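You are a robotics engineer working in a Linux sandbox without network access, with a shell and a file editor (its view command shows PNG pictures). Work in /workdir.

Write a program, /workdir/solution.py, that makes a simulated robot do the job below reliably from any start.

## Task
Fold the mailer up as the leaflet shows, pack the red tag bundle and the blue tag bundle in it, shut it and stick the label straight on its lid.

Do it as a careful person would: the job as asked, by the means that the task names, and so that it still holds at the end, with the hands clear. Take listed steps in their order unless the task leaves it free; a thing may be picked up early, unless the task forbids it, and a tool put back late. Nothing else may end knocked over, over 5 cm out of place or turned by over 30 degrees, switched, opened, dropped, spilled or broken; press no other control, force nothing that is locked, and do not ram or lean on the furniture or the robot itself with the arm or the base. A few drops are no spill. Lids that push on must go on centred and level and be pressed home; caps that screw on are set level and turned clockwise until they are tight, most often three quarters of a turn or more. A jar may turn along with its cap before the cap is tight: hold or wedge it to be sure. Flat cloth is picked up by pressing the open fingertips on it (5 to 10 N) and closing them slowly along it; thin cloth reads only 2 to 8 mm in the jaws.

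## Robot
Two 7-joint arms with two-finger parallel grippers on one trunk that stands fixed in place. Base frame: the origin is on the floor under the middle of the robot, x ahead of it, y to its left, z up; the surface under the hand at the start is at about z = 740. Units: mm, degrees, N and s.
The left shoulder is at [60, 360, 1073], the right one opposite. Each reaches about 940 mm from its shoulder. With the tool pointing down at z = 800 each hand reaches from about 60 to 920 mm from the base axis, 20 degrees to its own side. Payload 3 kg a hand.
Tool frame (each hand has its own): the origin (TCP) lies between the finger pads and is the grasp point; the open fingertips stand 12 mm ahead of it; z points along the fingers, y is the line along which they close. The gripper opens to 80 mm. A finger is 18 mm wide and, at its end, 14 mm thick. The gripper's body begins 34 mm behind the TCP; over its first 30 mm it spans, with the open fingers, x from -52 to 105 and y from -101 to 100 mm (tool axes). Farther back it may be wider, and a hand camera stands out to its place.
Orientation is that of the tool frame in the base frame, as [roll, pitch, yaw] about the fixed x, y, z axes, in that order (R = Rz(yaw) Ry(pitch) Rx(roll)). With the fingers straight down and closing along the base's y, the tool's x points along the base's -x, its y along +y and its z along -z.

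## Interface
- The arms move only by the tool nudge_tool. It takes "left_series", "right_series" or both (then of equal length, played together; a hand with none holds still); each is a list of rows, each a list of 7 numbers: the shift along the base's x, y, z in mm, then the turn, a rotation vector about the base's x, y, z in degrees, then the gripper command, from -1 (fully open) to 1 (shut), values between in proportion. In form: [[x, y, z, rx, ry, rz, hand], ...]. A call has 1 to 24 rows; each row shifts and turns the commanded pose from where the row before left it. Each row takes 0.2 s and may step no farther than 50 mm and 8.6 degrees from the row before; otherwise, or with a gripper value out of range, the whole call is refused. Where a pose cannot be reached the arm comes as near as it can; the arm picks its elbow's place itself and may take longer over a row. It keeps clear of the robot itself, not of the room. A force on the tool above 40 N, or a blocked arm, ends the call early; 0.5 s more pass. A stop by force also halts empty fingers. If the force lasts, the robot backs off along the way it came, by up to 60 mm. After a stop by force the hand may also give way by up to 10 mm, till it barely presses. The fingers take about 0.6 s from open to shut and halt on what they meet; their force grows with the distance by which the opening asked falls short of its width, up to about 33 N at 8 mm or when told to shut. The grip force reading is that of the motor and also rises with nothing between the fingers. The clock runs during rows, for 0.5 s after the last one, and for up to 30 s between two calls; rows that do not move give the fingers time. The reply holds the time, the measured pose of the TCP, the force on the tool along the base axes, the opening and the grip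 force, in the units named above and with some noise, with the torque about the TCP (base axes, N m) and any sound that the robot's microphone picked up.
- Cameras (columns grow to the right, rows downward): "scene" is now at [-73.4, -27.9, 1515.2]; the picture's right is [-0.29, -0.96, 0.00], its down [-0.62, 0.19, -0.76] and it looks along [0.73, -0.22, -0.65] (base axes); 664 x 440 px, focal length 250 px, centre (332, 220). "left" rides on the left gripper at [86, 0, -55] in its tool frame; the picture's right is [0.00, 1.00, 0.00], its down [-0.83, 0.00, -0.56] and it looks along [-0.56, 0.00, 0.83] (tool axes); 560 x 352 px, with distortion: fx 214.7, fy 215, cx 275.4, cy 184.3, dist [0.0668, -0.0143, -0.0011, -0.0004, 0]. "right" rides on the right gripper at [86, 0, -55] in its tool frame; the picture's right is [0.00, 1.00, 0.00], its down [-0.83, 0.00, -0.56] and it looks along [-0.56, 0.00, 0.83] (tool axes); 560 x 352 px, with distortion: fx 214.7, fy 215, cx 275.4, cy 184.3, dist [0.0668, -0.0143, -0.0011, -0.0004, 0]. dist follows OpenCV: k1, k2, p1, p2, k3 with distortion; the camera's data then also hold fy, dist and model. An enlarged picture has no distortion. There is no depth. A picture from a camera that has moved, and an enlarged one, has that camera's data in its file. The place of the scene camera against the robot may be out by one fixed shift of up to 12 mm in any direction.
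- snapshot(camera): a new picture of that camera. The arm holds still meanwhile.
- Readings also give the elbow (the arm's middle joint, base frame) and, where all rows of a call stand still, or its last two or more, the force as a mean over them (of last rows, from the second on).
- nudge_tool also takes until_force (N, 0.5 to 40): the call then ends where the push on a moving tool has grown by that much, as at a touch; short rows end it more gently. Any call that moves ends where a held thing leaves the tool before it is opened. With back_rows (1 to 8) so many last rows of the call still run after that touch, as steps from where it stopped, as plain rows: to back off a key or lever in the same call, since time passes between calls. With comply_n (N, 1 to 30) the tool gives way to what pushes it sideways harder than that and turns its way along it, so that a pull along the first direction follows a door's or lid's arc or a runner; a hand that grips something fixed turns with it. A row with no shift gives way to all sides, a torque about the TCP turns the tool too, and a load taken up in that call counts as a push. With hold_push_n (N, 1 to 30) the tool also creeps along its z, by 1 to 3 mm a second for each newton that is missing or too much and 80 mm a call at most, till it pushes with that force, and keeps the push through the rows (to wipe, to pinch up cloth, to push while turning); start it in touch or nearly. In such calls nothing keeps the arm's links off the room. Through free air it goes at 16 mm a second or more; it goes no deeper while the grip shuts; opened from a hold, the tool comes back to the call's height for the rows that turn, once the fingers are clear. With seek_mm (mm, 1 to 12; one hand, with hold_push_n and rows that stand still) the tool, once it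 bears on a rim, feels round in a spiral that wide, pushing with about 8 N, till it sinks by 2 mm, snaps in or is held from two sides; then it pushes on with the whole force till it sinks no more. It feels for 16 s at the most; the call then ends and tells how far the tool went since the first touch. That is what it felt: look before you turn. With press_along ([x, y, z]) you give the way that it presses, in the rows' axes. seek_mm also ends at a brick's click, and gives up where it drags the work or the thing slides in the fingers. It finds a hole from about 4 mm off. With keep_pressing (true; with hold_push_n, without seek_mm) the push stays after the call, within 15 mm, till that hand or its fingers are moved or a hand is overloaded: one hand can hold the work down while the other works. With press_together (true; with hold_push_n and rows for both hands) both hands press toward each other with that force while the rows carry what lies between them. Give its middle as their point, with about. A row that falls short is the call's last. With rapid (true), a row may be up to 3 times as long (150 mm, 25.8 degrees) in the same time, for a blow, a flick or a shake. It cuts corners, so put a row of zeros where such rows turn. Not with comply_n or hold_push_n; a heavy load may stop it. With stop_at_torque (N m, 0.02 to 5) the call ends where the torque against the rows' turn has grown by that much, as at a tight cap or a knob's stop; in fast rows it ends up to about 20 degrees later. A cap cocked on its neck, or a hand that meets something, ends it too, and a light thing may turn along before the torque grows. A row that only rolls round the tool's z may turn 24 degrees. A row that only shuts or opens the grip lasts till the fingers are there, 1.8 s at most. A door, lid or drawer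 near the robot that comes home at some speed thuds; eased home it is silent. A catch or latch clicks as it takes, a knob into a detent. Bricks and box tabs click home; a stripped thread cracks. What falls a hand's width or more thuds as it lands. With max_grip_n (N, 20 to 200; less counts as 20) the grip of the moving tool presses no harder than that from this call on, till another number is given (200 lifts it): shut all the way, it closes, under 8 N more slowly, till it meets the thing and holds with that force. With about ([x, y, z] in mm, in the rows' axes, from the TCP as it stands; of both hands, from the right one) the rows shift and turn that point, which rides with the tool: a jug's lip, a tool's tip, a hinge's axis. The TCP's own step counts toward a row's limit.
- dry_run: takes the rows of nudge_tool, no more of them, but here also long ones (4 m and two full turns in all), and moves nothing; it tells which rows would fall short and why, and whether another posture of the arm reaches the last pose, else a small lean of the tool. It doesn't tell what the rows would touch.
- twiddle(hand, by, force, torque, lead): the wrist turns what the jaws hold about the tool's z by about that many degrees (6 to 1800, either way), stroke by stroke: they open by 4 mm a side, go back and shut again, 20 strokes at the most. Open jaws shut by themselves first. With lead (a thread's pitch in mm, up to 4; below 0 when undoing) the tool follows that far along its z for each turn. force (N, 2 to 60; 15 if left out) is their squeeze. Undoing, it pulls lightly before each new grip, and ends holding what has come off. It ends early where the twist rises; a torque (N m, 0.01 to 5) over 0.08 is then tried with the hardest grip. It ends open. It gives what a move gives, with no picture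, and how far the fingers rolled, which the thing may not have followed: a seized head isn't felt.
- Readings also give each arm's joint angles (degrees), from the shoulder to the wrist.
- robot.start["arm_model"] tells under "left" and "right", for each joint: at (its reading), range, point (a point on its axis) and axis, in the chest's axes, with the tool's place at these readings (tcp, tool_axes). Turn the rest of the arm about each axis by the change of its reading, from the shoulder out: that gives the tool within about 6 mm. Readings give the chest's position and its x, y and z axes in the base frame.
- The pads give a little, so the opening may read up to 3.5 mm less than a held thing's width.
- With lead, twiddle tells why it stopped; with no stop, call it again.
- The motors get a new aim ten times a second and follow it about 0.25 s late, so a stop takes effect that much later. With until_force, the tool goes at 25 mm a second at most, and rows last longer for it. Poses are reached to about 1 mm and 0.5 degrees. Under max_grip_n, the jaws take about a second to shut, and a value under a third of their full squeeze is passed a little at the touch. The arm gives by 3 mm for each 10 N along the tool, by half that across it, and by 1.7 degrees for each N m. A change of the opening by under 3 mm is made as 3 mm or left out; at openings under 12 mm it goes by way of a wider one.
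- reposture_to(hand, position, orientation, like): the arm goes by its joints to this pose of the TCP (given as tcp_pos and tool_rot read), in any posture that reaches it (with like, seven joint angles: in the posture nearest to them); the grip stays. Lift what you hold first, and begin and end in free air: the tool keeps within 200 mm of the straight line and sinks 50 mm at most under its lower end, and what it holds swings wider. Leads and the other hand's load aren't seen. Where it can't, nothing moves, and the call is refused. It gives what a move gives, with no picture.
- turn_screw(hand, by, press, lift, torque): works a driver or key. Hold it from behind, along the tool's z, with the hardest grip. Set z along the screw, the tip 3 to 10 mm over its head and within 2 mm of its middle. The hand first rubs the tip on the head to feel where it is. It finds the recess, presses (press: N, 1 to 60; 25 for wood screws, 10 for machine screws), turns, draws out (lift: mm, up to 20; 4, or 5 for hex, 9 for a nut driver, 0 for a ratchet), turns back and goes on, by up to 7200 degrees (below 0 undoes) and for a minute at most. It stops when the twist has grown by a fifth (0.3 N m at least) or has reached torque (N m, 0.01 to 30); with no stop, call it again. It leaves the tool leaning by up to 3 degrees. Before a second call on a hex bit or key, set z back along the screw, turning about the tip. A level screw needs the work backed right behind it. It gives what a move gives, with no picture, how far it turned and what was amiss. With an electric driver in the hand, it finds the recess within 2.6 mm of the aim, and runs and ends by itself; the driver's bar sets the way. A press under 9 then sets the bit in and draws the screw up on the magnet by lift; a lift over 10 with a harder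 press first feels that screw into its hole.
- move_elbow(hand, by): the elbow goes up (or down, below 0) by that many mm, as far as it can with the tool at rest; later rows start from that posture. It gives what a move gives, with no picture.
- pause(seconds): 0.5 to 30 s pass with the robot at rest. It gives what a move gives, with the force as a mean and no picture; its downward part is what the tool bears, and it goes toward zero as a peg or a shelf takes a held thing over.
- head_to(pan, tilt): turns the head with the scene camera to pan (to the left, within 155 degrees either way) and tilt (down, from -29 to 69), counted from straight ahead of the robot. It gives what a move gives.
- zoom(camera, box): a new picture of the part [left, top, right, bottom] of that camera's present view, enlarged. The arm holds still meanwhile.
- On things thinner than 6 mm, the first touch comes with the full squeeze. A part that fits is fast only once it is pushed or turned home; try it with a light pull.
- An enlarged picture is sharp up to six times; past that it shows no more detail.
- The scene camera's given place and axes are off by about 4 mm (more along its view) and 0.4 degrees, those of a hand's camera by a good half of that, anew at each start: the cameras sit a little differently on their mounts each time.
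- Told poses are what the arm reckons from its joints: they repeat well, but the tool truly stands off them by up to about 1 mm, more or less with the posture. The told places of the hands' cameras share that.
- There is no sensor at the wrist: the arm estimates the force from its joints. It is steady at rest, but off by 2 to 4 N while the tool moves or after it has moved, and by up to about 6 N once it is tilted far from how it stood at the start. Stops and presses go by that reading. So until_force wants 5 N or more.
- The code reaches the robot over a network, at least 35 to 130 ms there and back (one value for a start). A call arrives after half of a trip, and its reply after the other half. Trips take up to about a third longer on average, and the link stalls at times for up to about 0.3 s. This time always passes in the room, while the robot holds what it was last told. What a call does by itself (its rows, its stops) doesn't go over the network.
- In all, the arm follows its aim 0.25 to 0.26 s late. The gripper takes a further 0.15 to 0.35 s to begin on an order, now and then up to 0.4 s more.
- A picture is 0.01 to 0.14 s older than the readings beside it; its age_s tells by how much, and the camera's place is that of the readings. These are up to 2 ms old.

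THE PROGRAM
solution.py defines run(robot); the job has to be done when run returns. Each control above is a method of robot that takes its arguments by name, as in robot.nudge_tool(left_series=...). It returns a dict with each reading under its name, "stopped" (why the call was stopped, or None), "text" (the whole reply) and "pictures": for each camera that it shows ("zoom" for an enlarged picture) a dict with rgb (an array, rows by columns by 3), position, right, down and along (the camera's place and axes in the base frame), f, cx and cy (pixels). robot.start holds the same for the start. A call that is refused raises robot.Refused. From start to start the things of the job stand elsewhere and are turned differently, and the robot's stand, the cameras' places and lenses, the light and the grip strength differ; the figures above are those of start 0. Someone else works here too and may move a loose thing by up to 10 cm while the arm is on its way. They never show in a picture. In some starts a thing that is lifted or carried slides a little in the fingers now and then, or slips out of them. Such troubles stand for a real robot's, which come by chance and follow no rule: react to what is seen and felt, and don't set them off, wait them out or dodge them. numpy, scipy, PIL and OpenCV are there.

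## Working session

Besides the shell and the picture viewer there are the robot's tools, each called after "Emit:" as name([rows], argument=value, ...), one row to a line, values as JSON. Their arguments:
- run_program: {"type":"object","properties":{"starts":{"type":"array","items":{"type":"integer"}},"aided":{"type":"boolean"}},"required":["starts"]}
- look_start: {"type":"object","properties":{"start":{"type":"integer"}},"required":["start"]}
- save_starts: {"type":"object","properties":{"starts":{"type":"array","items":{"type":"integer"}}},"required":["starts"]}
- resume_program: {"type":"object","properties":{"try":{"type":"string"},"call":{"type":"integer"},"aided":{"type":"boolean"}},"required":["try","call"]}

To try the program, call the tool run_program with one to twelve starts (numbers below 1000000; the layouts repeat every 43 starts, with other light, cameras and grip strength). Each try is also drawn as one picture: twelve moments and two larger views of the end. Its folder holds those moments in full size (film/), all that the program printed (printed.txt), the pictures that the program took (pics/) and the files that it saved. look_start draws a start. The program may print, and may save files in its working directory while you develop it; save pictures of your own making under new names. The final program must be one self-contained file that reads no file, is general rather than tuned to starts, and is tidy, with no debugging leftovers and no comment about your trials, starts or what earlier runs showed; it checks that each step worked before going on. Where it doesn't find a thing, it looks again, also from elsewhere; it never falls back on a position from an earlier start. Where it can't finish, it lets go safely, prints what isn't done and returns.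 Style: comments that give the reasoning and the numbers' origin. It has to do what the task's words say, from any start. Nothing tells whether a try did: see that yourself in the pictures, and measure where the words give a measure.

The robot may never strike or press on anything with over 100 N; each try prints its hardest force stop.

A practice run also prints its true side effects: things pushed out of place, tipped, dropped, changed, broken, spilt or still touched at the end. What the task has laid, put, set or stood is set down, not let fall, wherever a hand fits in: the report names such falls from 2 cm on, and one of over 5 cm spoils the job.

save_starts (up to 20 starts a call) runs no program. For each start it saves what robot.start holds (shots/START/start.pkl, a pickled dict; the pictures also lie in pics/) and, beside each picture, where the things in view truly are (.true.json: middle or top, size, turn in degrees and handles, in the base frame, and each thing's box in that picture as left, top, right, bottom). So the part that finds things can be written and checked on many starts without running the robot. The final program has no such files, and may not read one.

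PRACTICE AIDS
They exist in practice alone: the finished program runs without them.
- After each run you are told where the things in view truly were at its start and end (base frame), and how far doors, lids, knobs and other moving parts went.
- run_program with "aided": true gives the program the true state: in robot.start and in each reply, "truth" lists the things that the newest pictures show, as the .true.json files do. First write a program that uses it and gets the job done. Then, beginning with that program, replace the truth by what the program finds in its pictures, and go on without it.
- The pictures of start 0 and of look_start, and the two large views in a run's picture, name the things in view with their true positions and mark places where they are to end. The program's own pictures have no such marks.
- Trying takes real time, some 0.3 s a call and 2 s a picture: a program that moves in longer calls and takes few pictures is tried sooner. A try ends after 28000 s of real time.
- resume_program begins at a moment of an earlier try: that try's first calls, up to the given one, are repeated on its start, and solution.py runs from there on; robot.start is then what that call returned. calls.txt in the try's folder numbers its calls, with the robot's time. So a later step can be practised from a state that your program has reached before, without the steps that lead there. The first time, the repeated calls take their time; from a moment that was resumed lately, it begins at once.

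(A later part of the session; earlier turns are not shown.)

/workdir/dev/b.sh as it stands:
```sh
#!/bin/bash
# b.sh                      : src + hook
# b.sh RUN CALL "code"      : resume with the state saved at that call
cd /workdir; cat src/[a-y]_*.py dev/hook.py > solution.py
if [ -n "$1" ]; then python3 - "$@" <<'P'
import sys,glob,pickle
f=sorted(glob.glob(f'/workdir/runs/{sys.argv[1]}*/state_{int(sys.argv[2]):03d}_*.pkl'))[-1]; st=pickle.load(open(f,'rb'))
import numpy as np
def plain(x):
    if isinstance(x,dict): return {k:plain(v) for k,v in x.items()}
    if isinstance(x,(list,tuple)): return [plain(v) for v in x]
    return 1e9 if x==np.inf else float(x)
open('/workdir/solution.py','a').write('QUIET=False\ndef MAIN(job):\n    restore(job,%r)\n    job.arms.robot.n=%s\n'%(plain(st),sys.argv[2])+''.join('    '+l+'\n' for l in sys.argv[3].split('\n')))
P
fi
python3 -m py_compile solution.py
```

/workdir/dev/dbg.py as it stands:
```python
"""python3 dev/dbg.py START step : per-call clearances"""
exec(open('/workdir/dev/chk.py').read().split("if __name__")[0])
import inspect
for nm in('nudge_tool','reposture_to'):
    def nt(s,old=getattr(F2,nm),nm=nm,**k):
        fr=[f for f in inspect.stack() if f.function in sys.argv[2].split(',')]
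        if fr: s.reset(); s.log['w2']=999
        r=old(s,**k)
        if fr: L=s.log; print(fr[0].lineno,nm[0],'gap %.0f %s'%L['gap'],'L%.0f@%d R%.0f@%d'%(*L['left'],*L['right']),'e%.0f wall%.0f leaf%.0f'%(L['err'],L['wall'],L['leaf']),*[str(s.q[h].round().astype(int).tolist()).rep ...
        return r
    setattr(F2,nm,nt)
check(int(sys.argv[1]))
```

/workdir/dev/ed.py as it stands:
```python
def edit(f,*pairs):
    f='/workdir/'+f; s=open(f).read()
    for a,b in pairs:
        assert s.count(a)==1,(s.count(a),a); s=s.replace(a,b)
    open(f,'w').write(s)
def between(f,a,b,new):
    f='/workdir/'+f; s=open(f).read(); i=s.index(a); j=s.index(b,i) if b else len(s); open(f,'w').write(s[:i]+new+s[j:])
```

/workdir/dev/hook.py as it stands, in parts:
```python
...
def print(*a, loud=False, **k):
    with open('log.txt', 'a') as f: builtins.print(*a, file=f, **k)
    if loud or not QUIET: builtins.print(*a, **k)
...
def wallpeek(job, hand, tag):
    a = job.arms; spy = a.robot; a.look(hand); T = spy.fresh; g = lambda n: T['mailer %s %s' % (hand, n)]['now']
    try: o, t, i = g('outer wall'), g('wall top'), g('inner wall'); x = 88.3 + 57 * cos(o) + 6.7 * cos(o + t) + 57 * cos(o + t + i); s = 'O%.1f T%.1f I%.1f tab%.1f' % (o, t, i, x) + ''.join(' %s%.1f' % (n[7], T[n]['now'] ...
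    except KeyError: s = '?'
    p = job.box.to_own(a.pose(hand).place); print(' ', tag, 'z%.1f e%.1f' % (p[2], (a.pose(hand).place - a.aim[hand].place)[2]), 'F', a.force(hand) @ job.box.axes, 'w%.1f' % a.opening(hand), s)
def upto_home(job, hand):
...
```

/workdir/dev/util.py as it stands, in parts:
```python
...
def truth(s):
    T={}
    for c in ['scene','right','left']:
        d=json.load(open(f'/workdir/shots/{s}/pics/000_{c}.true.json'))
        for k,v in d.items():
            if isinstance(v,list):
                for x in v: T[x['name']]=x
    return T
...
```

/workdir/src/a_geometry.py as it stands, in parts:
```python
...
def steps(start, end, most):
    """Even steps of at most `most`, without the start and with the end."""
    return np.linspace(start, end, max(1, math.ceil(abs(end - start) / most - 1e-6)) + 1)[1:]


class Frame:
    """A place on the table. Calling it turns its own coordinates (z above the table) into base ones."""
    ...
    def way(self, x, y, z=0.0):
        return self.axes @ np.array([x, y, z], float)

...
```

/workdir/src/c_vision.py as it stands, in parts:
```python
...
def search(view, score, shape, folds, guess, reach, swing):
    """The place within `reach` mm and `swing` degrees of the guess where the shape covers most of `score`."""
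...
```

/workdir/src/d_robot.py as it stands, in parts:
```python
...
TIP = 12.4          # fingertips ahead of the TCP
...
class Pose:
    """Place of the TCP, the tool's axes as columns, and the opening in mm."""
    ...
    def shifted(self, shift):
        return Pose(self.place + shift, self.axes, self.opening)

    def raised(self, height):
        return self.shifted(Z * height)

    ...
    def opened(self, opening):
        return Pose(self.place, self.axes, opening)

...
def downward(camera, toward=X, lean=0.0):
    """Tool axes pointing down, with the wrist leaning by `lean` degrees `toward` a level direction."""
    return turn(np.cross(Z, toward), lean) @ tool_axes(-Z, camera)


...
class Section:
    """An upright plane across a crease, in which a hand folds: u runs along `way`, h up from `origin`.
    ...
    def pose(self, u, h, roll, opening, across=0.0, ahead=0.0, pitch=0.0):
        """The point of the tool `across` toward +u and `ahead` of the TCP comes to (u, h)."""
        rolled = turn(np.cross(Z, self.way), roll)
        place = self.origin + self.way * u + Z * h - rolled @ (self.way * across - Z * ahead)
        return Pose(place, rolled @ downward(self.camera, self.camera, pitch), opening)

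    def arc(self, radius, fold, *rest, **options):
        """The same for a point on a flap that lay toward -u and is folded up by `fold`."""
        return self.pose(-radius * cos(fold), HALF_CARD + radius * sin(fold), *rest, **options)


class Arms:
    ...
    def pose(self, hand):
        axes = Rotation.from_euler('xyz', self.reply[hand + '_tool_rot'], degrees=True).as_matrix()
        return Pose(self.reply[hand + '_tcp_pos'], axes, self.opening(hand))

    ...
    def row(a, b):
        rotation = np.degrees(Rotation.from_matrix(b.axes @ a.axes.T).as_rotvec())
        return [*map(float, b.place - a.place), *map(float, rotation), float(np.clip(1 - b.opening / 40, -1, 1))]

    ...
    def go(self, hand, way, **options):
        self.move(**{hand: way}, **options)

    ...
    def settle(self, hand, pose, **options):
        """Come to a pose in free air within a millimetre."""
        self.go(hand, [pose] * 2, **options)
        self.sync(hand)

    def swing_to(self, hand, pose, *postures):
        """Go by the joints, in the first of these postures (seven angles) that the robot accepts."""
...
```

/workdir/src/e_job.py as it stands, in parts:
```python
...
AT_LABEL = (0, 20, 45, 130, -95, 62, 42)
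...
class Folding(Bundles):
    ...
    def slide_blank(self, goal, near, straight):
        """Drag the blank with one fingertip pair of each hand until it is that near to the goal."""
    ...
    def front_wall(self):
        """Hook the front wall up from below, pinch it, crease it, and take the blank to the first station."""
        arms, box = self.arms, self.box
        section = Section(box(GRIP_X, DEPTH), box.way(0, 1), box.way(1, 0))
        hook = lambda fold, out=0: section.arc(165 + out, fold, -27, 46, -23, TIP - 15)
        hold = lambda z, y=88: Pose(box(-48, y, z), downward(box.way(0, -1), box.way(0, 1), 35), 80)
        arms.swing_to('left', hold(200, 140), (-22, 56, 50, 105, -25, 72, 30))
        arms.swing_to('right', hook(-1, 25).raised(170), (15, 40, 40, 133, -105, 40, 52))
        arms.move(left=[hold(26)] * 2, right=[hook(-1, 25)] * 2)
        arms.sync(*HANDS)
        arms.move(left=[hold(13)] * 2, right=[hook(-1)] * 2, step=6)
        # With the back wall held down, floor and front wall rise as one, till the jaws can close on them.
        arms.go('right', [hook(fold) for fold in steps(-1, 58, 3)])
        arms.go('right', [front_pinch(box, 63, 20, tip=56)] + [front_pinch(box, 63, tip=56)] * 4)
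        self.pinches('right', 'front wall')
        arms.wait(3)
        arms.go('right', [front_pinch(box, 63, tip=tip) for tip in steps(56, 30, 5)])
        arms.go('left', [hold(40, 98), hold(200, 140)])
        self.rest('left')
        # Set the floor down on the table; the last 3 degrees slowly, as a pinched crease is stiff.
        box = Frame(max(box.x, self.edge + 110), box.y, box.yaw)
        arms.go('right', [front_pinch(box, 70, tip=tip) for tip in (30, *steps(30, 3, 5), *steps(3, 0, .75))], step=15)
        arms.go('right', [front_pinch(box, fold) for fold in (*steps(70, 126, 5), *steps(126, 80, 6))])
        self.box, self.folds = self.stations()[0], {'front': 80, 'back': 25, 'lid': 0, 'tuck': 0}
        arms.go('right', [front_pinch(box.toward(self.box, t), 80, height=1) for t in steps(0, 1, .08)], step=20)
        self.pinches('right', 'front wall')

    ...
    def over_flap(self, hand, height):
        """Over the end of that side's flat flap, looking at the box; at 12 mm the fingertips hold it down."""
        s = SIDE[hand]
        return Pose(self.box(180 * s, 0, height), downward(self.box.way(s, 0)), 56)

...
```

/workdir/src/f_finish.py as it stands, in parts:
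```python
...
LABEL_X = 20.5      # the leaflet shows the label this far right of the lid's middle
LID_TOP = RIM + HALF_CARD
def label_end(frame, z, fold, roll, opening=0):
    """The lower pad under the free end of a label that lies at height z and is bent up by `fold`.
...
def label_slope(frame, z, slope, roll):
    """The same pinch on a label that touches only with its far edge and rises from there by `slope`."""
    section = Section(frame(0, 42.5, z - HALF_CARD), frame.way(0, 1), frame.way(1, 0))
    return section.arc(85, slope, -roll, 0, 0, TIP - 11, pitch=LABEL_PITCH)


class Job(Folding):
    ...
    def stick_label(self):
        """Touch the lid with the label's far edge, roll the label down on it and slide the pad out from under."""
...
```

```bash
cd /workdir; cat > /tmp/e.py <<'E'
exec(open('/workdir/dev/ed.py').read())
between('src/f_finish.py','    def stick_label','    def wings','''    def stick_label(self):
        """Touch the lid with the label's far edge, roll the label down on it and get the pad off the glue."""
        arms, box = self.arms, self.box
        goal = Frame(*box(LABEL_X, 0)[:2], box.yaw)
        # At a roll of 58 degrees the low side of the hand just clears the table.
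        arms.swing_to('right', label_slope(goal, LID_TOP + 60, 37, 58).shifted(box.way(50, 0)), AT_LABEL)
        arms.settle('right', label_slope(goal, LID_TOP + 15, 37, 58))
        arms.go('right', [label_slope(goal, LID_TOP, slope, 58) for slope in steps(40, 20, 3)]
                + [label_end(goal, LID_TOP + z, 90 - roll, roll) for roll, z in ((52, 9), (46, 5), (40, 2), (40, 0))], step=3)
        # The glue holds on the pad about as well as on the lid. So the hand stands up until the free fingertip
        # holds the label down, and only then does the other finger draw away.
        arms.go('right', [label_end(goal, LID_TOP, 50, 40, opening) for opening in (0, 6, 12, 18, 24, 30, 30)]
                + [label_end(goal, LID_TOP, 50 - 22 * t, 40 - 44 * t, 30 + 10 * t) for t in steps(0, 1, .1)])
        holding = arms.aim['right']
        away = holding.axes[:, 1] * np.sign(holding.axes[:, 1] @ box.way(0, -1))
        arms.go('right', [holding.shifted(away * (opening - 40) / 2).opened(opening) for opening in (*steps(40, 70, 3), 70, 70)])
        arms.go('right', arms.aim['right'].raised(25), step=10)

    def smooth_label(self):
        """Press the label on at six places, with about 10 N each."""
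        arms, box = self.arms, self.box
        press = lambda x, z, opening: Pose(box(LABEL_X + x, 0, LID_TOP + z + TIP), downward(box.way(1, 0)), opening)
        for x, opening in ((-15, 50), (15, 50), (15, 0), (-15, 0)):
            arms.settle('right', press(x, 12, opening))
            arms.go('right', [press(x, -4, opening)] * 3 + [press(x, 12, opening)], step=3)
        arms.go('right', [self.over_flap('right', 150).shifted(box.way(-120, 0))] * 2)

''')
E
python3 /tmp/e.py; OMP_NUM_THREADS=1 python3 dev/dbg.py 1 stick_label,smooth_label | cut -c1-150
dev/b.sh 119_start1 284 "trace_label(job,2); job.stick_label(); job.smooth_label()"
```

```text
124 r gap 292 hand/flange L29@4 R39@8 e0 wall183 leaf321 [-13,-18,-2,145,-1,54,-14] [2,24,43,128,-87,75,41]
125 n gap 255 hand/flange L29@4 R51@4 e0 wall285 leaf339 [-13,-18,-2,145,-1,54,-14] [9,36,40,118,-90,81,43]
126 n gap 256 hand/flange L29@4 R56@4 e0 wall285 leaf319 [-13,-18,-2,145,-1,54,-14] [3,41,43,115,-82,72,31]
130 n gap 258 hand/flange L29@4 R45@2 e0 wall244 leaf236 [-13,-18,-2,145,-1,54,-14] [-11,54,52,100,-51,75,-10]
134 n gap 315 hand/flange L29@4 R46@2 e0 wall243 leaf238 [-13,-18,-2,145,-1,54,-14] [-11,53,53,102,-51,74,-8]
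135 n gap 312 hand/flange L29@4 R47@2 e0 wall240 leaf252 [-13,-18,-2,145,-1,54,-14] [-12,50,55,103,-49,76,-9]
142 n gap 334 hand/flange L29@4 R47@2 e0 wall199 leaf234 [-13,-18,-2,145,-1,54,-14] [-22,52,56,110,-56,52,-8]
143 n gap 379 hand/flange L29@4 R46@2 e0 wall199 leaf228 [-13,-18,-2,145,-1,54,-14] [-22,52,56,110,-56,52,-8]
142 n gap 405 hand/flange L29@4 R50@2 e0 wall185 leaf247 [-13,-18,-2,145,-1,54,-14] [-27,49,57,115,-57,50,-9]
143 n gap 405 hand/flange L29@4 R48@2 e0 wall185 leaf242 [-13,-18,-2,145,-1,54,-14] [-27,49,57,115,-57,50,-9]
142 n gap 405 hand/flange L29@4 R50@2 e0 wall185 leaf247 [-13,-18,-2,145,-1,54,-14] [-27,49,57,115,-57,50,-9]
143 n gap 405 hand/flange L29@4 R48@2 e0 wall185 leaf242 [-13,-18,-2,145,-1,54,-14] [-27,49,57,115,-57,50,-9]
142 n gap 379 hand/flange L29@4 R47@2 e0 wall200 leaf234 [-13,-18,-2,145,-1,54,-14] [-22,52,56,110,-56,52,-8]
143 n gap 379 hand/flange L29@4 R46@2 e0 wall200 leaf228 [-13,-18,-2,145,-1,54,-14] [-22,52,56,110,-56,52,-8]
144 n gap 394 hand/flange L29@4 R51@2 e0 wall168 leaf249 [-13,-18,-2,145,-1,54,-14] [-36,42,66,119,-50,53,-13]
```

Emit:
resume_program(try="runs/119_start1", call=284, aided=true)

```text
start 1: the program ran to its end; ended at 657 s after 28 calls; force stops 0; side effects: none; picture: runs/121_start1/film.png
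truly, at the start (base frame, mm): mailer middle [617.0, -200.0, 741.0], turned -105.0 degrees; red tag bundle middle [562.0, 92.0, 748.0], turned 98.0 degrees; mailer inside top [621.0, -201.0, 743.0], turned -105.0 degrees; blue tag bundle middle [708.0, 180.0, 748.0], turned -44.0 degrees; label middle [648.0, -492.0, 815.0], turned -115.0 degrees; mailer right front ear middle [511.0, -284.0, 741.0], turned to -0.0 degrees (shut 90.0, open 0.0); mailer right wall top middle [579.0, -344.0, 741.0], turned to 0.0 degrees (shut 90.0, open 0.0); mailer right outer wall middle [587.0, -313.0, 741.0], turned to -0.0 degrees (shut 90.0, open 0.0); mailer right inner wall middle [571.0, -374.0, 741.0], turned to 0.0 degrees (shut 90.0, open 0.0); mailer right back ear middle [667.0, -326.0, 741.0], turned to 0.0 degrees (shut 90.0, open 0.0); mailer front wall middle [538.0, -179.0, 741.0], turned to 0.0 degrees (shut 90.0, open 0.0); mailer back wall middle [697.0, -221.0, 741.0], turned to -0.0 degrees (shut 90.0, open 0.0); label feeder middle [685.0, -510.0, 777.0], turned -115.0 degrees; mailer right lid wing middle [750.0, -337.0, 741.0], turned to 0.0 degrees (shut 90.0, open 0.0); mailer left front ear middle [567.0, -74.0, 741.0], turned to -0.0 degrees (shut 90.0, open 0.0); mailer lid middle [775.0, -242.0, 741.0], turned to -0.0 degrees (shut 90.0, open 0.0)
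truly, at the end (base frame, mm): label middle [590.0, -72.0, 798.0], turned -107.0 degrees; mailer right wall top middle [571.0, -135.0, 799.0], turned to 88.9 degrees (shut 90.0, open 0.0); mailer lid middle [597.0, -54.0, 796.0], turned to 91.5 degrees (shut 90.0, open 0.0); mailer right lid wing middle [574.0, -128.0, 775.0], turned to 88.9 degrees (shut 90.0, open 0.0); mailer right outer wall middle [570.0, -138.0, 770.0], turned to 89.5 degrees (shut 90.0, open 0.0); mailer tuck flap middle [548.0, -38.0, 769.0], turned to 88.0 degrees (shut 90.0, open 0.0); mailer front wall middle [545.0, -37.0, 770.0], turned to 89.4 degrees (shut 90.0, open 0.0); mailer back wall middle [648.0, -70.0, 770.0], turned to 91.0 degrees (shut 90.0, open 0.0); mailer left wall top middle [623.0, 27.0, 798.0], turned to 90.5 degrees (shut 90.0, open 0.0); mailer left lid wing middle [621.0, 19.0, 775.0], turned to 88.9 degrees (shut 90.0, open 0.0); mailer left inner wall middle [622.0, 23.0, 770.0], turned to 88.8 degrees (shut 90.0, open 0.0); mailer left outer wall middle [624.0, 30.0, 770.0], turned to 89.5 degrees (shut 90.0, open 0.0); hole punch middle [586.0, 520.0, 770.0], turned -90.0 degrees; hole punch middle [630.0, 520.0, 770.0], turned -90.0 degrees; stripper plate middle [640.0, 425.0, 756.0], turned 0.0 degrees; hole punch middle [675.0, 520.0, 770.0], turned -90.0 degrees
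truly, parts that move: mailer right front ear turns from 90 (shut) to 0 (open) degrees: -0 at the start, -0 to 89.5 on the way, 89.5 at the end; mailer right wall top turns from 90 (shut) to 0 (open) degrees: 0 at the start, 0 to 88.9 on the way, 88.9 at the end; mailer right outer wall turns from 90 (shut) to 0 (open) degrees: -0 at the start, -0 to 89.5 on the way, 89.5 at the end; mailer right inner wall turns from 90 (shut) to 0 (open) degrees: 0 at the start, 0 to 90.4 on the way, 90.4 at the end; mailer right back ear turns from 90 (shut) to 0 (open) degrees: 0 at the start, 0 to 0 on the way, 0 at the end; mailer front wall turns from 90 (shut) to 0 (open) degrees: 0 at the start, 0 to 89.6 on the way, 89.4 at the end; mailer back wall turns from 90 (shut) to 0 (open) degrees: -0 at the start, -0 to 91 on the way, 91 at the end; mailer right lid wing turns from 90 (shut) to 0 (open) degrees: 0 at the start, 0 to 88.9 on the way, 88.9 at the end
  L t02 [ 20.3 -33.   82.6] F [ 0.5 -1.4  1.2] w0.4 [18.5  6.2 70. ] -0.6 2 [798.0, 822.0]
  L t03 [ 20.6 -18.3  74.7] F [1.7 0.  5.4] w38.9 [18.2  4.  64. ] 0.4 2 [797.0, 811.0]
  L t04 [ 19.6 -33.5  75.6] F [1.8 1.2 3.6] w70.7 [17.2  3.7 58. ] 1.4 2 [796.0, 800.0]
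  L t05 [ 20.7 -33.   98.5] F [ 0.9 -0.3  0.4] w70.7 [17.2  3.7 58. ] 1.4 2 [796.0, 800.0]
294 stick_label
  L t06 [ 5.2  0.7 83.8] F [0.4 0.4 3.4] w49.6 [17.2  3.7 58. ] 1.4 2 [796.0, 800.0]
  L t07 [ 5.1  0.5 84.2] F [ 1.9 -0.1  1.3] w49.6 [17.2  3.7 58. ] 1.4 2 [796.0, 800.0]
  L t08 [36.3  0.1 83.9] F [-0.2 -0.7  1.1] w49.6 [17.2  3.7 58. ] 1.4 2 [796.0, 800.0]
  L t09 [35.   0.3 84.3] F [ 1.9  0.9 -0.5] w49.6 [17.2  3.7 58. ] 1.4 2 [796.0, 800.0]
  L t10 [35.   0.3 84.2] F [ 1.9  1.  -0.4] w0.0 [17.2  3.7 58. ] 1.4 2 [796.0, 800.0]
  L t11 [35.8 -0.1 84.2] F [ 1.6  0.4 -0.6] w0.0 [17.2  3.7 58. ] 1.4 2 [796.0, 800.0]
  L t12 [ 5.5 -0.2 84. ] F [3.9 0.1 0.5] w0.0 [17.2  3.7 58. ] 1.4 2 [796.0, 800.0]
  L t13 [ 5.9  0.2 84.4] F [ 2.2  0.9 -1.1] w0.0 [17.2  3.7 58. ] 1.4 2 [796.0, 800.0]
  L t14 [ 60.1   0.  149.6] F [ 1.1  0.1 -0.9] w55.9 [17.2  3.7 58. ] 1.4 2 [796.0, 800.0]
312 smooth_label
```

```bash
cd /workdir; sed -i 's/50 - 22 \* t, 40 - 44 \* t/50 - 22 * t, 40 - 45.5 * t/; s/\[press(x, -4, opening)\]/[press(x, -5, opening)]/' src/f_finish.py; sed -n '/arms.move(\*\*hands(\[0, 0\], 14.3)/,/hold = lambda/p' src/e_job.py; tail -12 runs/110_start6/log.txt | cut -c1-250; python3 - <<'E'
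import pickle,sys
sys.path.insert(0,'/workdir/dev')
from util import truth
L=pickle.load(open('/workdir/dev/lay3.pkl','rb'))
for s in range(43):
    if L[s]['edge']<300:
        T=truth(s); print(s,L[s]['edge'],'yp',L[s]['yp'],'foot',round(L[s]['foot']),[ (n[:3],T[n]['centre'][:2],T[n]['yaw']) for n in('mailer','label','red tag bundle','blue tag bundle')])
E
```

```text
            arms.move(**hands([0, 0], 14.3), step=3)      # 2.5 mm into the card presses with about 8 N
            with contextlib.suppress(Trouble):      # a stroke that is cut short only leaves more for the next
                arms.move(**hands(steps(0, 1, 8 / (length + 105 * abs(np.radians(twist)) + 1)), 14.3))
            arms.move(**{hand: arms.aim[hand].raised(10) for hand in HANDS}, step=4)
            arms.move(**{hand: [arms.aim[hand].raised(125)] * 2 for hand in HANDS})
            turned = Frame(0, 0, self.box.yaw + .75 * twist)
            middle = (arms.aim['left'].place + arms.aim['right'].place) / 2 - aside['right']
            self.box = Frame(*(middle - .07 * way - turned.way(0, 40))[:2], turned.yaw)
            self.follow_blank()
        raise Trouble('the blank does not slide into place')

    def follow_blank(self):
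        """Find the blank under the raised hands; gives how far it lay from where it was thought to."""
        views, guess = [self.arms.look(hand) for hand in HANDS], self.box
        start, _ = search(views[0], views[0].card - views[0].table.astype(float), MAILER, {}, guess, 120, 40)
        fit = Fit(views, MAILER, start)
        if fit.support > 200 and fit.bare < .08:
            self.box = fit.frame
        else:
            self.seek_blank()
        return self.box.gap(guess)

    def bring_to_edge(self):
        """A flat card cannot be pinched off the table, so slide its front wall out over the edge."""
        # It sweeps a circle of 240 mm radius when it turns, so it is turned where the table is clear.
        clear = Frame(min(max(self.edge + 130, 470), self.leaflet - 255), 40, self.box.yaw)
        if abs(wrap(self.box.yaw + 90)) > 25:
            self.slide_blank(Frame(*clear(0, -40)[:2], clear.yaw), 40, 180)
            self.slide_blank(Frame(clear.x - 40, clear.y, -90), 60, 30)
        # 35 mm of overhang suits the finger; a front edge farther out than 380 mm leaves the wrist no room.
        self.slide_blank(Frame(min(self.edge - 35, 380) + 111, 94, -90), 7, 7)

    def front_wall(self):
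        """Hook the front wall up from below, pinch it, crease it, and take the blank to the first station."""
        arms, box = self.arms, self.box
        section = Section(box(GRIP_X, DEPTH), box.way(0, 1), box.way(1, 0))
        hook = lambda fold, out=0: section.arc(165 + out, fold, -27, 46, -23, TIP - 15)
        hold = lambda z, y=88: Pose(box(-48, y, z), downward(box.way(0, -1), box.way(0, 1), 35), 80)
  106 follow_blank (358.0, 106.7) turned -95.4 d12 2.0,-2.8,0.4
  109 follow_blank (357.6, 106.2) turned -95.4 d1 1.5,-2.5,0.4
  116 follow_blank (368.8, 89.4) turned -84.9 d6 1.3,-1.9,-0.1
116 bring_to_edge
127 calibrate -0.9,-1.0,-0.1 [ 0.1  0.4 -5.2  0.1  0.2  0.3] [ 0.1 -1.   1.3 -0.2 -0.2 -0.1] [0. 0. 0. 0. 0. 0.]
   !130 ["right hand out of reach, approached as far as the arm can: row 5 (row 5: the arm would meet the robot's body; short by 1"]
TROUBLE 130 the left and right hand stopped: out of reach [('front_wall', 975)]
left [-48.2  86.6  25.5] [ 0.7 -0.8  2.4] 79.8 [-28.  49.  50. 122. -24.  60.  45.]
right [  49.5 -113.6   15.3] [ 0.8 -1.3 -1.8] 45.9 [ 62.  25.   0. 141. -93.  23.  58.]



6 285 yp 397 foot 765 [('mai', [514.0, -87.0], 114.0), ('lab', [405.0, -515.0], -73.0), ('red', [412.0, 217.0], 177.0), ('blu', [592.0, 102.0], 129.0)]
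8 285 yp 497 foot 780 [('mai', [511.0, -70.0], -59.0), ('lab', [498.0, -342.0], -102.0), ('red', [380.0, 292.0], 126.0), ('blu', [573.0, 160.0], -167.0)]
22 285 yp 397 foot 756 [('mai', [395.0, -186.0], -79.0), ('lab', [590.0, -419.0], -106.0), ('red', [385.0, 119.0], -170.0), ('blu', [538.0, 240.0], -139.0)]
27 285 yp 397 foot 726 [('mai', [488.0, -134.0], 76.0), ('lab', [439.0, -499.0], -62.0), ('red', [499.0, 140.0], 61.0), ('blu', [663.0, 161.0], -44.0)]
30 185 yp 447 foot 666 [('mai', [413.0, -104.0], -43.0), ('lab', [497.0, -407.0], -81.0), ('red', [339.0, 216.0], -159.0), ('blu', [463.0, 331.0], -8.0)]
38 285 yp 397 foot 762 [('mai', [437.0, -99.0], -55.0), ('lab', [624.0, -447.0], -115.0), ('red', [378.0, 174.0], 42.0), ('blu', [551.0, 240.0], 172.0)]
40 285 yp 397 foot 708 [('mai', [467.0, -119.0], -80.0), ('lab', [606.0, -386.0], -109.0), ('red', [501.0, 184.0], -70.0), ('blu', [618.0, 142.0], 135.0)]
```

Emit:
look_start(start=30)

```text
time_s: 0.0
left_tcp_pos: [626.9, 250.0, 1015.2]
left_tool_rot: [180.0, 0.1, 179.9]
left_wrist_force: [0.0, 0.0, 0.0]
left_torque: [0.0, 0.0, 0.0]
left_gripper_width: 79.9
left_gripper_force: 0.0
left_joint angles: [5.6, 8.3, 5.5, 116.6, -1.0, 55.1, 11.6]
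left_elbow: [185.0, 340.0, 1374.1]
right_tcp_pos: [477.0, -284.0, 1028.9]
right_tool_rot: [180.0, 0.0, -179.9]
right_wrist_force: [0.0, 0.0, 0.0]
right_torque: [0.0, 0.0, 0.0]
right_gripper_width: 79.9
right_gripper_force: 0.1
right_joint angles: [5.1, -18.5, 5.1, 145.1, 2.0, 53.3, 8.7]
right_elbow: [37.2, -355.0, 1399.1]
chest position: [-0.3, 0.1, 1072.9]
chest axes: [[1.0, 0.0, 0.0], [0.0, 1.0, 0.0], [0.0, 0.0, 1.0]]
head pan, tilt: [-0.6, 55.3]
pictures: runs/122_start30/pics/000_scene.png, runs/122_start30/pics/000_right.png, runs/122_start30/pics/000_left.png
```

```bash
cd /workdir; python3 - <<'E'
from PIL import Image
import glob
fs=['runs/122_start30/pics/000_scene.png','runs/122_start30/pics/000_right.png','runs/110_start6/p_end_scene.png','runs/110_start6/p_end_right.png']
W=Image.new('RGB',(1328,880))
for k,f in enumerate(fs): W.paste(Image.open(f),(664*(k%2),440*(k//2)))
W.save('t.png')
E
grep -n "body" runs/110_start6/calls.txt | head -3
```

```text
(no output)
```

View /workdir/t.png

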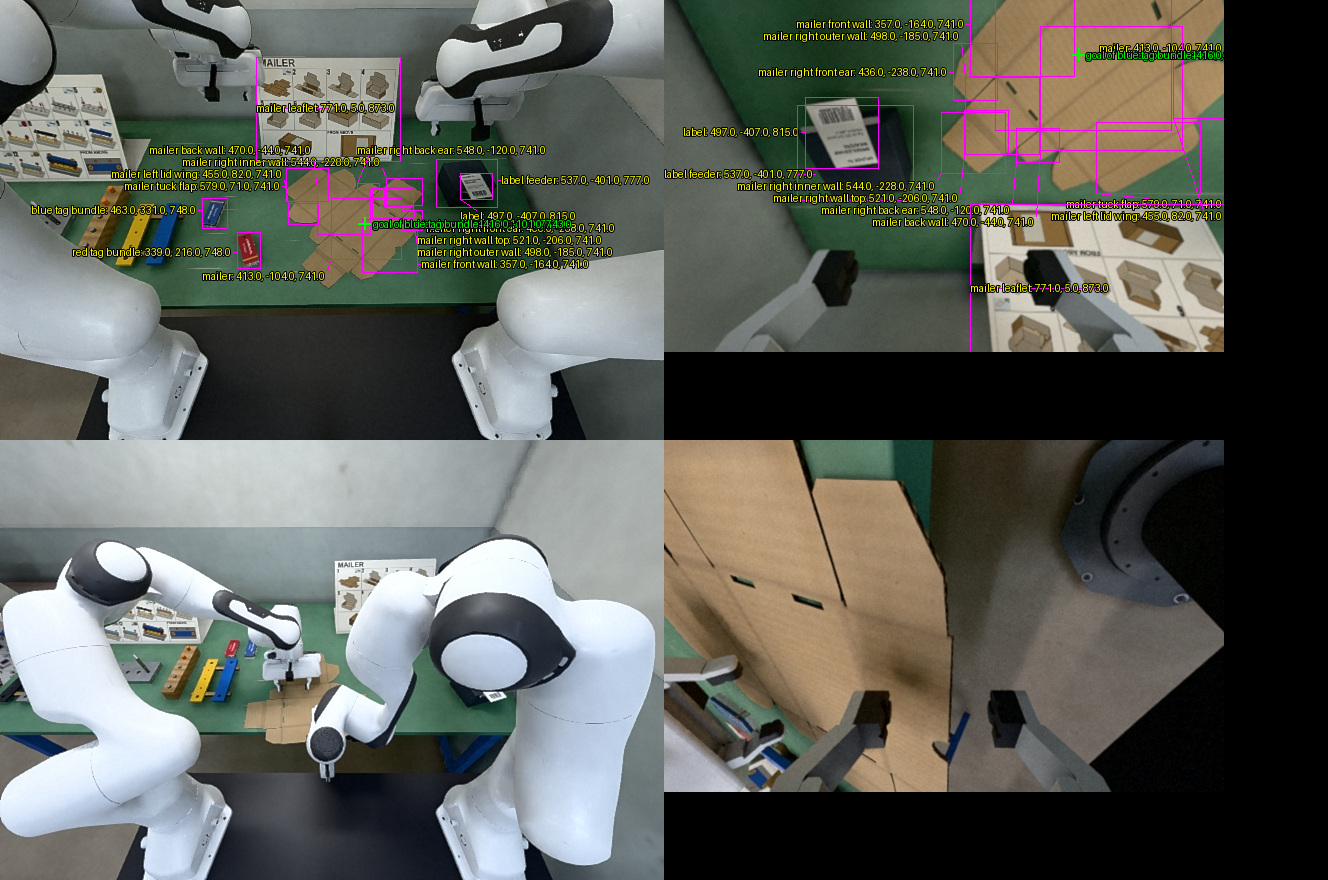

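```bash
cd /workdir; cat > /tmp/t.py <<'E'
import re
arms=job.arms
def P(x,y,roll,w,dep=15,pitch=0,yaw=-90):
    b=Frame(x,y,yaw); s=Section(b(0,0),b.way(0,1),b.way(1,0))
    return s.pose(0,0,roll,w,-w/2,TIP-dep,pitch=pitch)
arms.swing_to('right', P(250,44,-27,46).raised(170), (15, 40, 40, 133, -105, 40, 52))
def dry(p):
    a=arms.aim['right']; up=p.raised(80); r=arms.robot.r.dry_run(right_series=[arms.row(a,up),arms.row(up,p)])['text']
    m=re.search(r'short by ([\d.]+)',r); return (m[1]+('b' if 'body' in r else '?')) if m else ('ok' if 'short' not in r or 'no row' in r.lower() else r[:150])
p=P(250,44,-27,46); a=arms.aim['right']; print(arms.robot.r.dry_run(right_series=[arms.row(a,p)])['text'][:400])
for roll,w in((-27,46),(-20,60),(-15,70),(-10,76),(0,76)):
    print(roll,w,[dry(P(x,44,roll,w)) for x in(150,230,250,265,280,295,310)])
print('y',[dry(P(255,y,-27,46)) for y in(-200,-100,0,100,150)])
print('pitch',[dry(P(260,44,-27,46,pitch=q)) for q in(-20,0,20)])
print('yaw',[dry(P(260,44,-27,46,yaw=q)) for q in(-130,-110,-70,-50,-35)])
E
dev/b.sh 110_start6 127 "$(cat /tmp/t.py)"
```

```text
(no output)
```

Emit:
resume_program(try="runs/110_start6", call=127, aided=true)

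```text
start 6: the program ran to its end; ended at 186 s after 50 calls; force stops 0; side effects: none; picture: runs/123_start6/film.png
truly, at the start (base frame, mm): mailer middle [514.0, -87.0, 741.0], turned 114.0 degrees; red tag bundle middle [412.0, 217.0, 748.0], turned 177.0 degrees; mailer inside top [510.0, -89.0, 743.0], turned 114.0 degrees; blue tag bundle middle [592.0, 102.0, 748.0], turned 129.0 degrees; label middle [405.0, -515.0, 815.0], turned -73.0 degrees; label feeder middle [444.0, -503.0, 777.0], turned -73.0 degrees; mailer left inner wall middle [588.0, -251.0, 741.0], turned to 0.0 degrees (shut 90.0, open 0.0); mailer left wall top middle [575.0, -223.0, 741.0], turned to 0.0 degrees (shut 90.0, open 0.0); mailer left back ear middle [485.0, -219.0, 741.0], turned to 0.0 degrees (shut 90.0, open 0.0); mailer left outer wall middle [562.0, -194.0, 741.0], turned to -0.0 degrees (shut 90.0, open 0.0); mailer right front ear middle [544.0, 45.0, 741.0], turned to -0.0 degrees (shut 90.0, open 0.0); mailer left lid wing middle [405.0, -243.0, 741.0], turned to 0.0 degrees (shut 90.0, open 0.0); mailer right inner wall middle [440.0, 77.0, 741.0], turned to 0.0 degrees (shut 90.0, open 0.0); mailer right wall top middle [453.0, 49.0, 741.0], turned to 0.0 degrees (shut 90.0, open 0.0); mailer right outer wall middle [466.0, 20.0, 741.0], turned to -0.0 degrees (shut 90.0, open 0.0); mailer left front ear middle [633.0, -153.0, 741.0], turned to -0.0 degrees (shut 90.0, open 0.0)
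truly, at the end (base frame, mm): mailer middle [367.0, 88.0, 742.0], turned -85.0 degrees; red tag bundle middle [657.0, 421.0, 748.0], turned -180.0 degrees; mailer inside top [371.0, 88.0, 743.0], turned -85.0 degrees; blue tag bundle middle [657.0, 341.0, 748.0], turned -180.0 degrees; label middle [405.0, -515.0, 815.0], turned -73.0 degrees; mailer front wall middle [285.0, 80.0, 742.0], turned to 0.0 degrees (shut 90.0, open 0.0); mailer right front ear middle [296.0, -28.0, 742.0], turned to 0.1 degrees (shut 90.0, open 0.0); mailer right outer wall middle [377.0, -29.0, 742.0], turned to 0.0 degrees (shut 90.0, open 0.0); mailer left front ear middle [276.0, 189.0, 742.0], turned to 0.1 degrees (shut 90.0, open 0.0); mailer right wall top middle [380.0, -60.0, 742.0], turned to 0.1 degrees (shut 90.0, open 0.0); mailer right inner wall middle [383.0, -92.0, 742.0], turned to 0.0 degrees (shut 90.0, open 0.0); mailer left outer wall middle [356.0, 204.0, 741.0], turned to -0.0 degrees (shut 90.0, open 0.0); mailer back wall middle [449.0, 95.0, 742.0], turned to -0.0 degrees (shut 90.0, open 0.0); mailer right back ear middle [458.0, -13.0, 742.0], turned to 0.0 degrees (shut 90.0, open 0.0); hole punch middle [480.0, 570.0, 770.0], turned -90.0 degrees; hole punch middle [435.0, 570.0, 770.0], turned -90.0 degrees
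truly, parts that move: mailer left inner wall turns from 90 (shut) to 0 (open) degrees: 0 at the start, 0 to 0.1 on the way, 0.1 at the end; mailer left wall top turns from 90 (shut) to 0 (open) degrees: 0 at the start, 0 to 0.1 on the way, 0.1 at the end; mailer left back ear turns from 90 (shut) to 0 (open) degrees: 0 at the start, 0 to 0.1 on the way, 0 at the end; mailer left outer wall turns from 90 (shut) to 0 (open) degrees: -0 at the start, -0 to -0 on the way, -0 at the end; mailer right front ear turns from 90 (shut) to 0 (open) degrees: -0 at the start, -0 to 0.1 on the way, 0.1 at the end; mailer left lid wing turns from 90 (shut) to 0 (open) degrees: 0 at the start, 0 to 0.1 on the way, 0.1 at the end; mailer right inner wall turns from 90 (shut) to 0 (open) degrees: 0 at the start, 0 to 0 on the way, 0 at the end; mailer right wall top turns from 90 (shut) to 0 (open) degrees: 0 at the start, 0 to 0.1 on the way, 0.1 at the end
every row is in reach
-27 46 ['32.0b', '7.0b', 'ok', 'ok', 'ok', 'ok', 'ok']
-20 60 ['27.0b', 'ok', 'ok', 'ok', 'ok', 'ok', 'ok']
-15 70 ['24.0b', 'ok', 'ok', 'ok', 'ok', 'ok', 'ok']
-10 76 ['22.0b', 'ok', 'ok', 'ok', 'ok', 'ok', 'ok']
0 76 ['20.0b', 'ok', 'ok', 'ok', 'ok', 'ok', 'ok']
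y ['ok', 'ok', 'ok', 'ok', 'ok']
pitch ['ok', 'ok', 'ok']
yaw ['ok', 'ok', 'ok', 'ok', 'ok']
```

```bash
cd /workdir; cat > /tmp/e.py <<'E'
exec(open('/workdir/dev/ed.py').read())
edit('src/e_job.py',
("        # 35 mm of overhang suits the finger; a front edge farther out than 380 mm leaves the wrist no room.\n        self.slide_blank(Frame(min(self.edge - 35, 380) + 111, 94, -90), 7, 7)",
 "        # 35 mm of overhang suits the finger. Nearer than 256 mm the hand would meet the robot's base plate,\n        # and farther out than 380 mm the wrist has no room.\n        self.slide_blank(Frame(np.clip(self.edge - 35, 256, 380) + 111, 94, -90), 7, 7)"),
("hook = lambda fold, out=0: section.arc(165 + out, fold, -27, 46, -23, TIP - 15)","hook = lambda fold, out=0: section.arc(165 + out, fold, np.interp(fold, (0, 9), (-21, -27)), 56, -28, TIP - 15)"),
("hook(-1, 25).raised(170)","hook(-1, 15).raised(170)"),("right=[hook(-1, 25)] * 2)","right=[hook(-1, 15).raised(30)] + [hook(-1, 15)] * 2)"))
E
python3 /tmp/e.py
cat > /tmp/t.py <<'E'
arms=job.arms; hand='left'
home=upto_home(job,hand); W=lambda t:wallpeek(job,hand,t)
arms.heard=''
for k in range(4):
    arms.go(hand,[home(61,0,17)]*4); W('open')
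    arms.go(hand,[home(z,0,17) for z in (58,55,53,52,52)]); W('press')
    arms.go(hand,[home(z,0,0) for z in (52,51.7,51.4,51.1,50.8,50.5,50.2,50)],max_grip_n=20); W('shut')
    arms.go(hand,[home(z,1,13) for z in (50,50,50,49.5,49,48,47,47)],max_grip_n=200); W('open+press')
    if arms.heard.count('click')>=2: break
arms.go(hand,[home(z,0,13) for z in (50,53,55,55)]); W('light')
arms.go(hand,[home(61,0,24)]*3); W('end')
E
dev/b.sh 110_start34 199 "$(cat /tmp/t.py)"
```

```text
(no output)
```

Emit:
resume_program(try="runs/110_start34", call=199, aided=true)

```text
start 34: the program ran to its end; ended at 467 s after 43 calls; force stops 0; side effects: order box flap is still touched; order box left roll is still touched; picture: runs/124_start34/film.png
truly, at the start (base frame, mm): mailer middle [488.0, -69.0, 741.0], turned -65.0 degrees; red tag bundle middle [451.0, 339.0, 748.0], turned 71.0 degrees; mailer inside top [492.0, -68.0, 743.0], turned -65.0 degrees; blue tag bundle middle [739.0, 232.0, 748.0], turned 16.0 degrees; label middle [650.0, -268.0, 815.0], turned -83.0 degrees; label feeder middle [690.0, -263.0, 777.0], turned -83.0 degrees; mailer left lid wing middle [597.0, 88.0, 741.0], turned to 0.0 degrees (shut 90.0, open 0.0); mailer right inner wall middle [564.0, -233.0, 741.0], turned to 0.0 degrees (shut 90.0, open 0.0); mailer left back ear middle [517.0, 63.0, 741.0], turned to 0.0 degrees (shut 90.0, open 0.0); mailer right wall top middle [550.0, -205.0, 741.0], turned to 0.0 degrees (shut 90.0, open 0.0); mailer left inner wall middle [413.0, 94.0, 741.0], turned to 0.0 degrees (shut 90.0, open 0.0); mailer right outer wall middle [537.0, -176.0, 741.0], turned to -0.0 degrees (shut 90.0, open 0.0); mailer left wall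 top middle [426.0, 66.0, 741.0], turned to 0.0 degrees (shut 90.0, open 0.0); mailer right back ear middle [607.0, -134.0, 741.0], turned to 0.0 degrees (shut 90.0, open 0.0); mailer left outer wall middle [439.0, 37.0, 741.0], turned to -0.0 degrees (shut 90.0, open 0.0); head plate middle [540.0, 497.0, 758.0], turned 0.0 degrees
truly, at the end (base frame, mm): mailer middle [596.0, 13.0, 742.0], turned -108.0 degrees; red tag bundle middle [707.0, 340.0, 748.0], turned 180.0 degrees; mailer inside top [600.0, 12.0, 743.0], turned -108.0 degrees; blue tag bundle middle [710.0, 420.0, 748.0], turned 0.0 degrees; label middle [650.0, -268.0, 815.0], turned -83.0 degrees; mailer left outer wall middle [624.0, 97.0, 770.0], turned to 89.2 degrees (shut 90.0, open 0.0); mailer left inner wall middle [620.0, 87.0, 773.0], turned to 98.8 degrees (shut 90.0, open 0.0); mailer left front ear middle [594.0, 103.0, 769.0], turned to 89.4 degrees (shut 90.0, open 0.0); mailer left wall top middle [623.0, 94.0, 800.0], turned to 73.4 degrees (shut 90.0, open 0.0); mailer tuck flap middle [640.0, -2.0, 928.0], turned to -2.5 degrees (shut 90.0, open 0.0); mailer front wall middle [544.0, 30.0, 770.0], turned to 89.6 degrees (shut 90.0, open 0.0); mailer right lid wing middle [614.0, -96.0, 852.0], turned to -1.2 degrees (shut 90.0, open 0.0); mailer back wall middle [647.0, -4.0, 770.0], turned to 89.9 degrees (shut 90.0, open 0.0); mailer lid middle [644.0, -3.0, 851.0], turned to 3.8 degrees (shut 90.0, open 0.0); mailer right wall top middle [569.0, -68.0, 799.0], turned to 89.0 degrees (shut 90.0, open 0.0); mailer right inner wall middle [570.0, -64.0, 771.0], turned to 90.2 degrees (shut 90.0, open 0.0)
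truly, parts that move: mailer left lid wing turns from 90 (shut) to 0 (open) degrees: 0 at the start, -1.3 to 0 on the way, -1.3 at the end; mailer right inner wall turns from 90 (shut) to 0 (open) degrees: 0 at the start, 0 to 90.2 on the way, 90.2 at the end; mailer left back ear turns from 90 (shut) to 0 (open) degrees: 0 at the start, 0 to 90 on the way, 89.4 at the end; mailer right wall top turns from 90 (shut) to 0 (open) degrees: 0 at the start, 0 to 89.1 on the way, 89 at the end; mailer left inner wall turns from 90 (shut) to 0 (open) degrees: 0 at the start, 0 to 102 on the way, 98.8 at the end; mailer right outer wall turns from 90 (shut) to 0 (open) degrees: -0 at the start, -0 to -0 on the way, -0 at the end; mailer left wall top turns from 90 (shut) to 0 (open) degrees: 0 at the start, 0 to 99.5 on the way, 73.4 at the end; mailer right back ear turns from 90 (shut) to 0 (open) degrees: 0 at the start, 0 to 89.5 on the way, 89.5 at the end
   !206 ['stopped in row 4 (left hand): the held thing left the tool; the commanded pose is now the measured one']
  open z31.1 e4.1 F [ 2.5 -2.9  3.7] w16.4 O89.2 T76.2 I94.4 tab72.5 b89.7 f89.6 l4.8
  press z26.8 e8.8 F [ 3.3 -5.3 16.7] w16.8 O89.4 T75.5 I95.2 tab72.6 b89.8 f89.6 l4.9
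  shut z26.8 e10.8 F [ 3.4 -7.3 19.5] w16.0 O89.1 T75.4 I95.8 tab73.1 b89.8 f89.6 l4.9
  open+press z26.9 e14.0 F [ 2.4 -5.  28.4] w15.6 O90.2 T72.7 I99.0 tab73.7 b89.9 f89.6 l4.9
  open z27.2 e0.2 F [ 2.3  0.5 -0.8] w17.2 O89.1 T76.4 I94.2 tab72.5 b89.9 f89.6 l3.7
  press z26.9 e8.9 F [ 2.6 -4.5 16.7] w17.2 O89.1 T76.4 I94.2 tab72.5 b89.9 f89.6 l3.9
  shut z26.9 e10.9 F [ 2.2 -6.1 21.8] w16.8 O89.1 T76.3 I94.3 tab72.5 b89.9 f89.6 l4.0
  open+press z27.1 e14.2 F [ 2.  -9.2 27.3] w16.0 O89.6 T73.9 I97.8 tab73.7 b89.9 f89.6 l4.1
  open z27.1 e0.1 F [4.6 1.4 1.6] w16.8 O89.2 T74.2 I97.9 tab74.1 b89.9 f89.6 l3.9
  press z26.9 e8.9 F [ 4.2 -5.2 18.1] w16.8 O89.2 T74.2 I97.9 tab74.1 b89.9 f89.6 l4.1
  shut z27.0 e11.0 F [ 3.6 -8.1 21.2] w15.2 O89.2 T74.0 I98.3 tab74.3 b89.9 f89.6 l4.2
  open+press z27.1 e14.2 F [ 1.5 -7.  30.4] w14.4 O90.4 T71.1 I102.0 tab75.1 b89.9 f89.6 l4.6
  open z27.1 e0.1 F [ 3.1 -0.2 -0.9] w17.6 O89.1 T76.2 I94.5 tab72.6 b89.9 f89.6 l3.6
  press z26.9 e8.9 F [ 1.4 -4.8 17.4] w17.6 O89.1 T76.2 I94.5 tab72.6 b89.9 f89.6 l3.8
  shut z26.9 e10.9 F [ 1.3 -6.5 23.3] w16.8 O89.1 T76.1 I94.6 tab72.6 b89.9 f89.6 l3.8
  open+press z26.9 e14.0 F [-0.7 -9.2 29.2] w15.6 O89.7 T73.5 I98.4 tab73.9 b89.9 f89.6 l4.2
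  light z27.0 e6.0 F [ 0.7 -0.2 11.4] w15.2 O89.2 T74.0 I98.3 tab74.3 b89.9 f89.6 l4.1
  end z27.4 e0.4 F [-0.1 -0.8  2.9] w24.6 O89.2 T73.4 I98.8 tab74.2 b89.9 f89.6 l3.8
```

```bash
cd /workdir; cat > /tmp/t.py <<'E'
arms=job.arms; hand='left'
home=upto_home(job,hand); W=lambda t:wallpeek(job,hand,t)
arms.heard=''
arms.go(hand,[home(63,0,0)]*4); W('shut')
for w in (11.5,11,10.5,10,9.5,9):
    arms.go(hand,[home(63,0,15)]*3+[home(63,0,w)]*5); W('w%.1f'%w)
for w in (10.4,11,9.9):
    arms.go(hand,[home(63,0,0)]*4+[home(63,0,15)]*3+[home(63,0,w)]*5); W('w%.1f'%w)
    arms.go(hand,[home(z,0,w) for z in (60,57,55,53,51,50,50)]); W('press')
    arms.go(hand,[home(z,1,14) for z in (50,50,50,49.5,49,48,47,47)]); W('open+press')
    if arms.heard.count('click')>=2: break
arms.go(hand,[home(z,0,13) for z in (50,53,55,55)]); W('light')
arms.go(hand,[home(61,0,24)]*3); W('end')
E
dev/b.sh 110_start34 199 "$(cat /tmp/t.py)"
```

```text
(no output)
```

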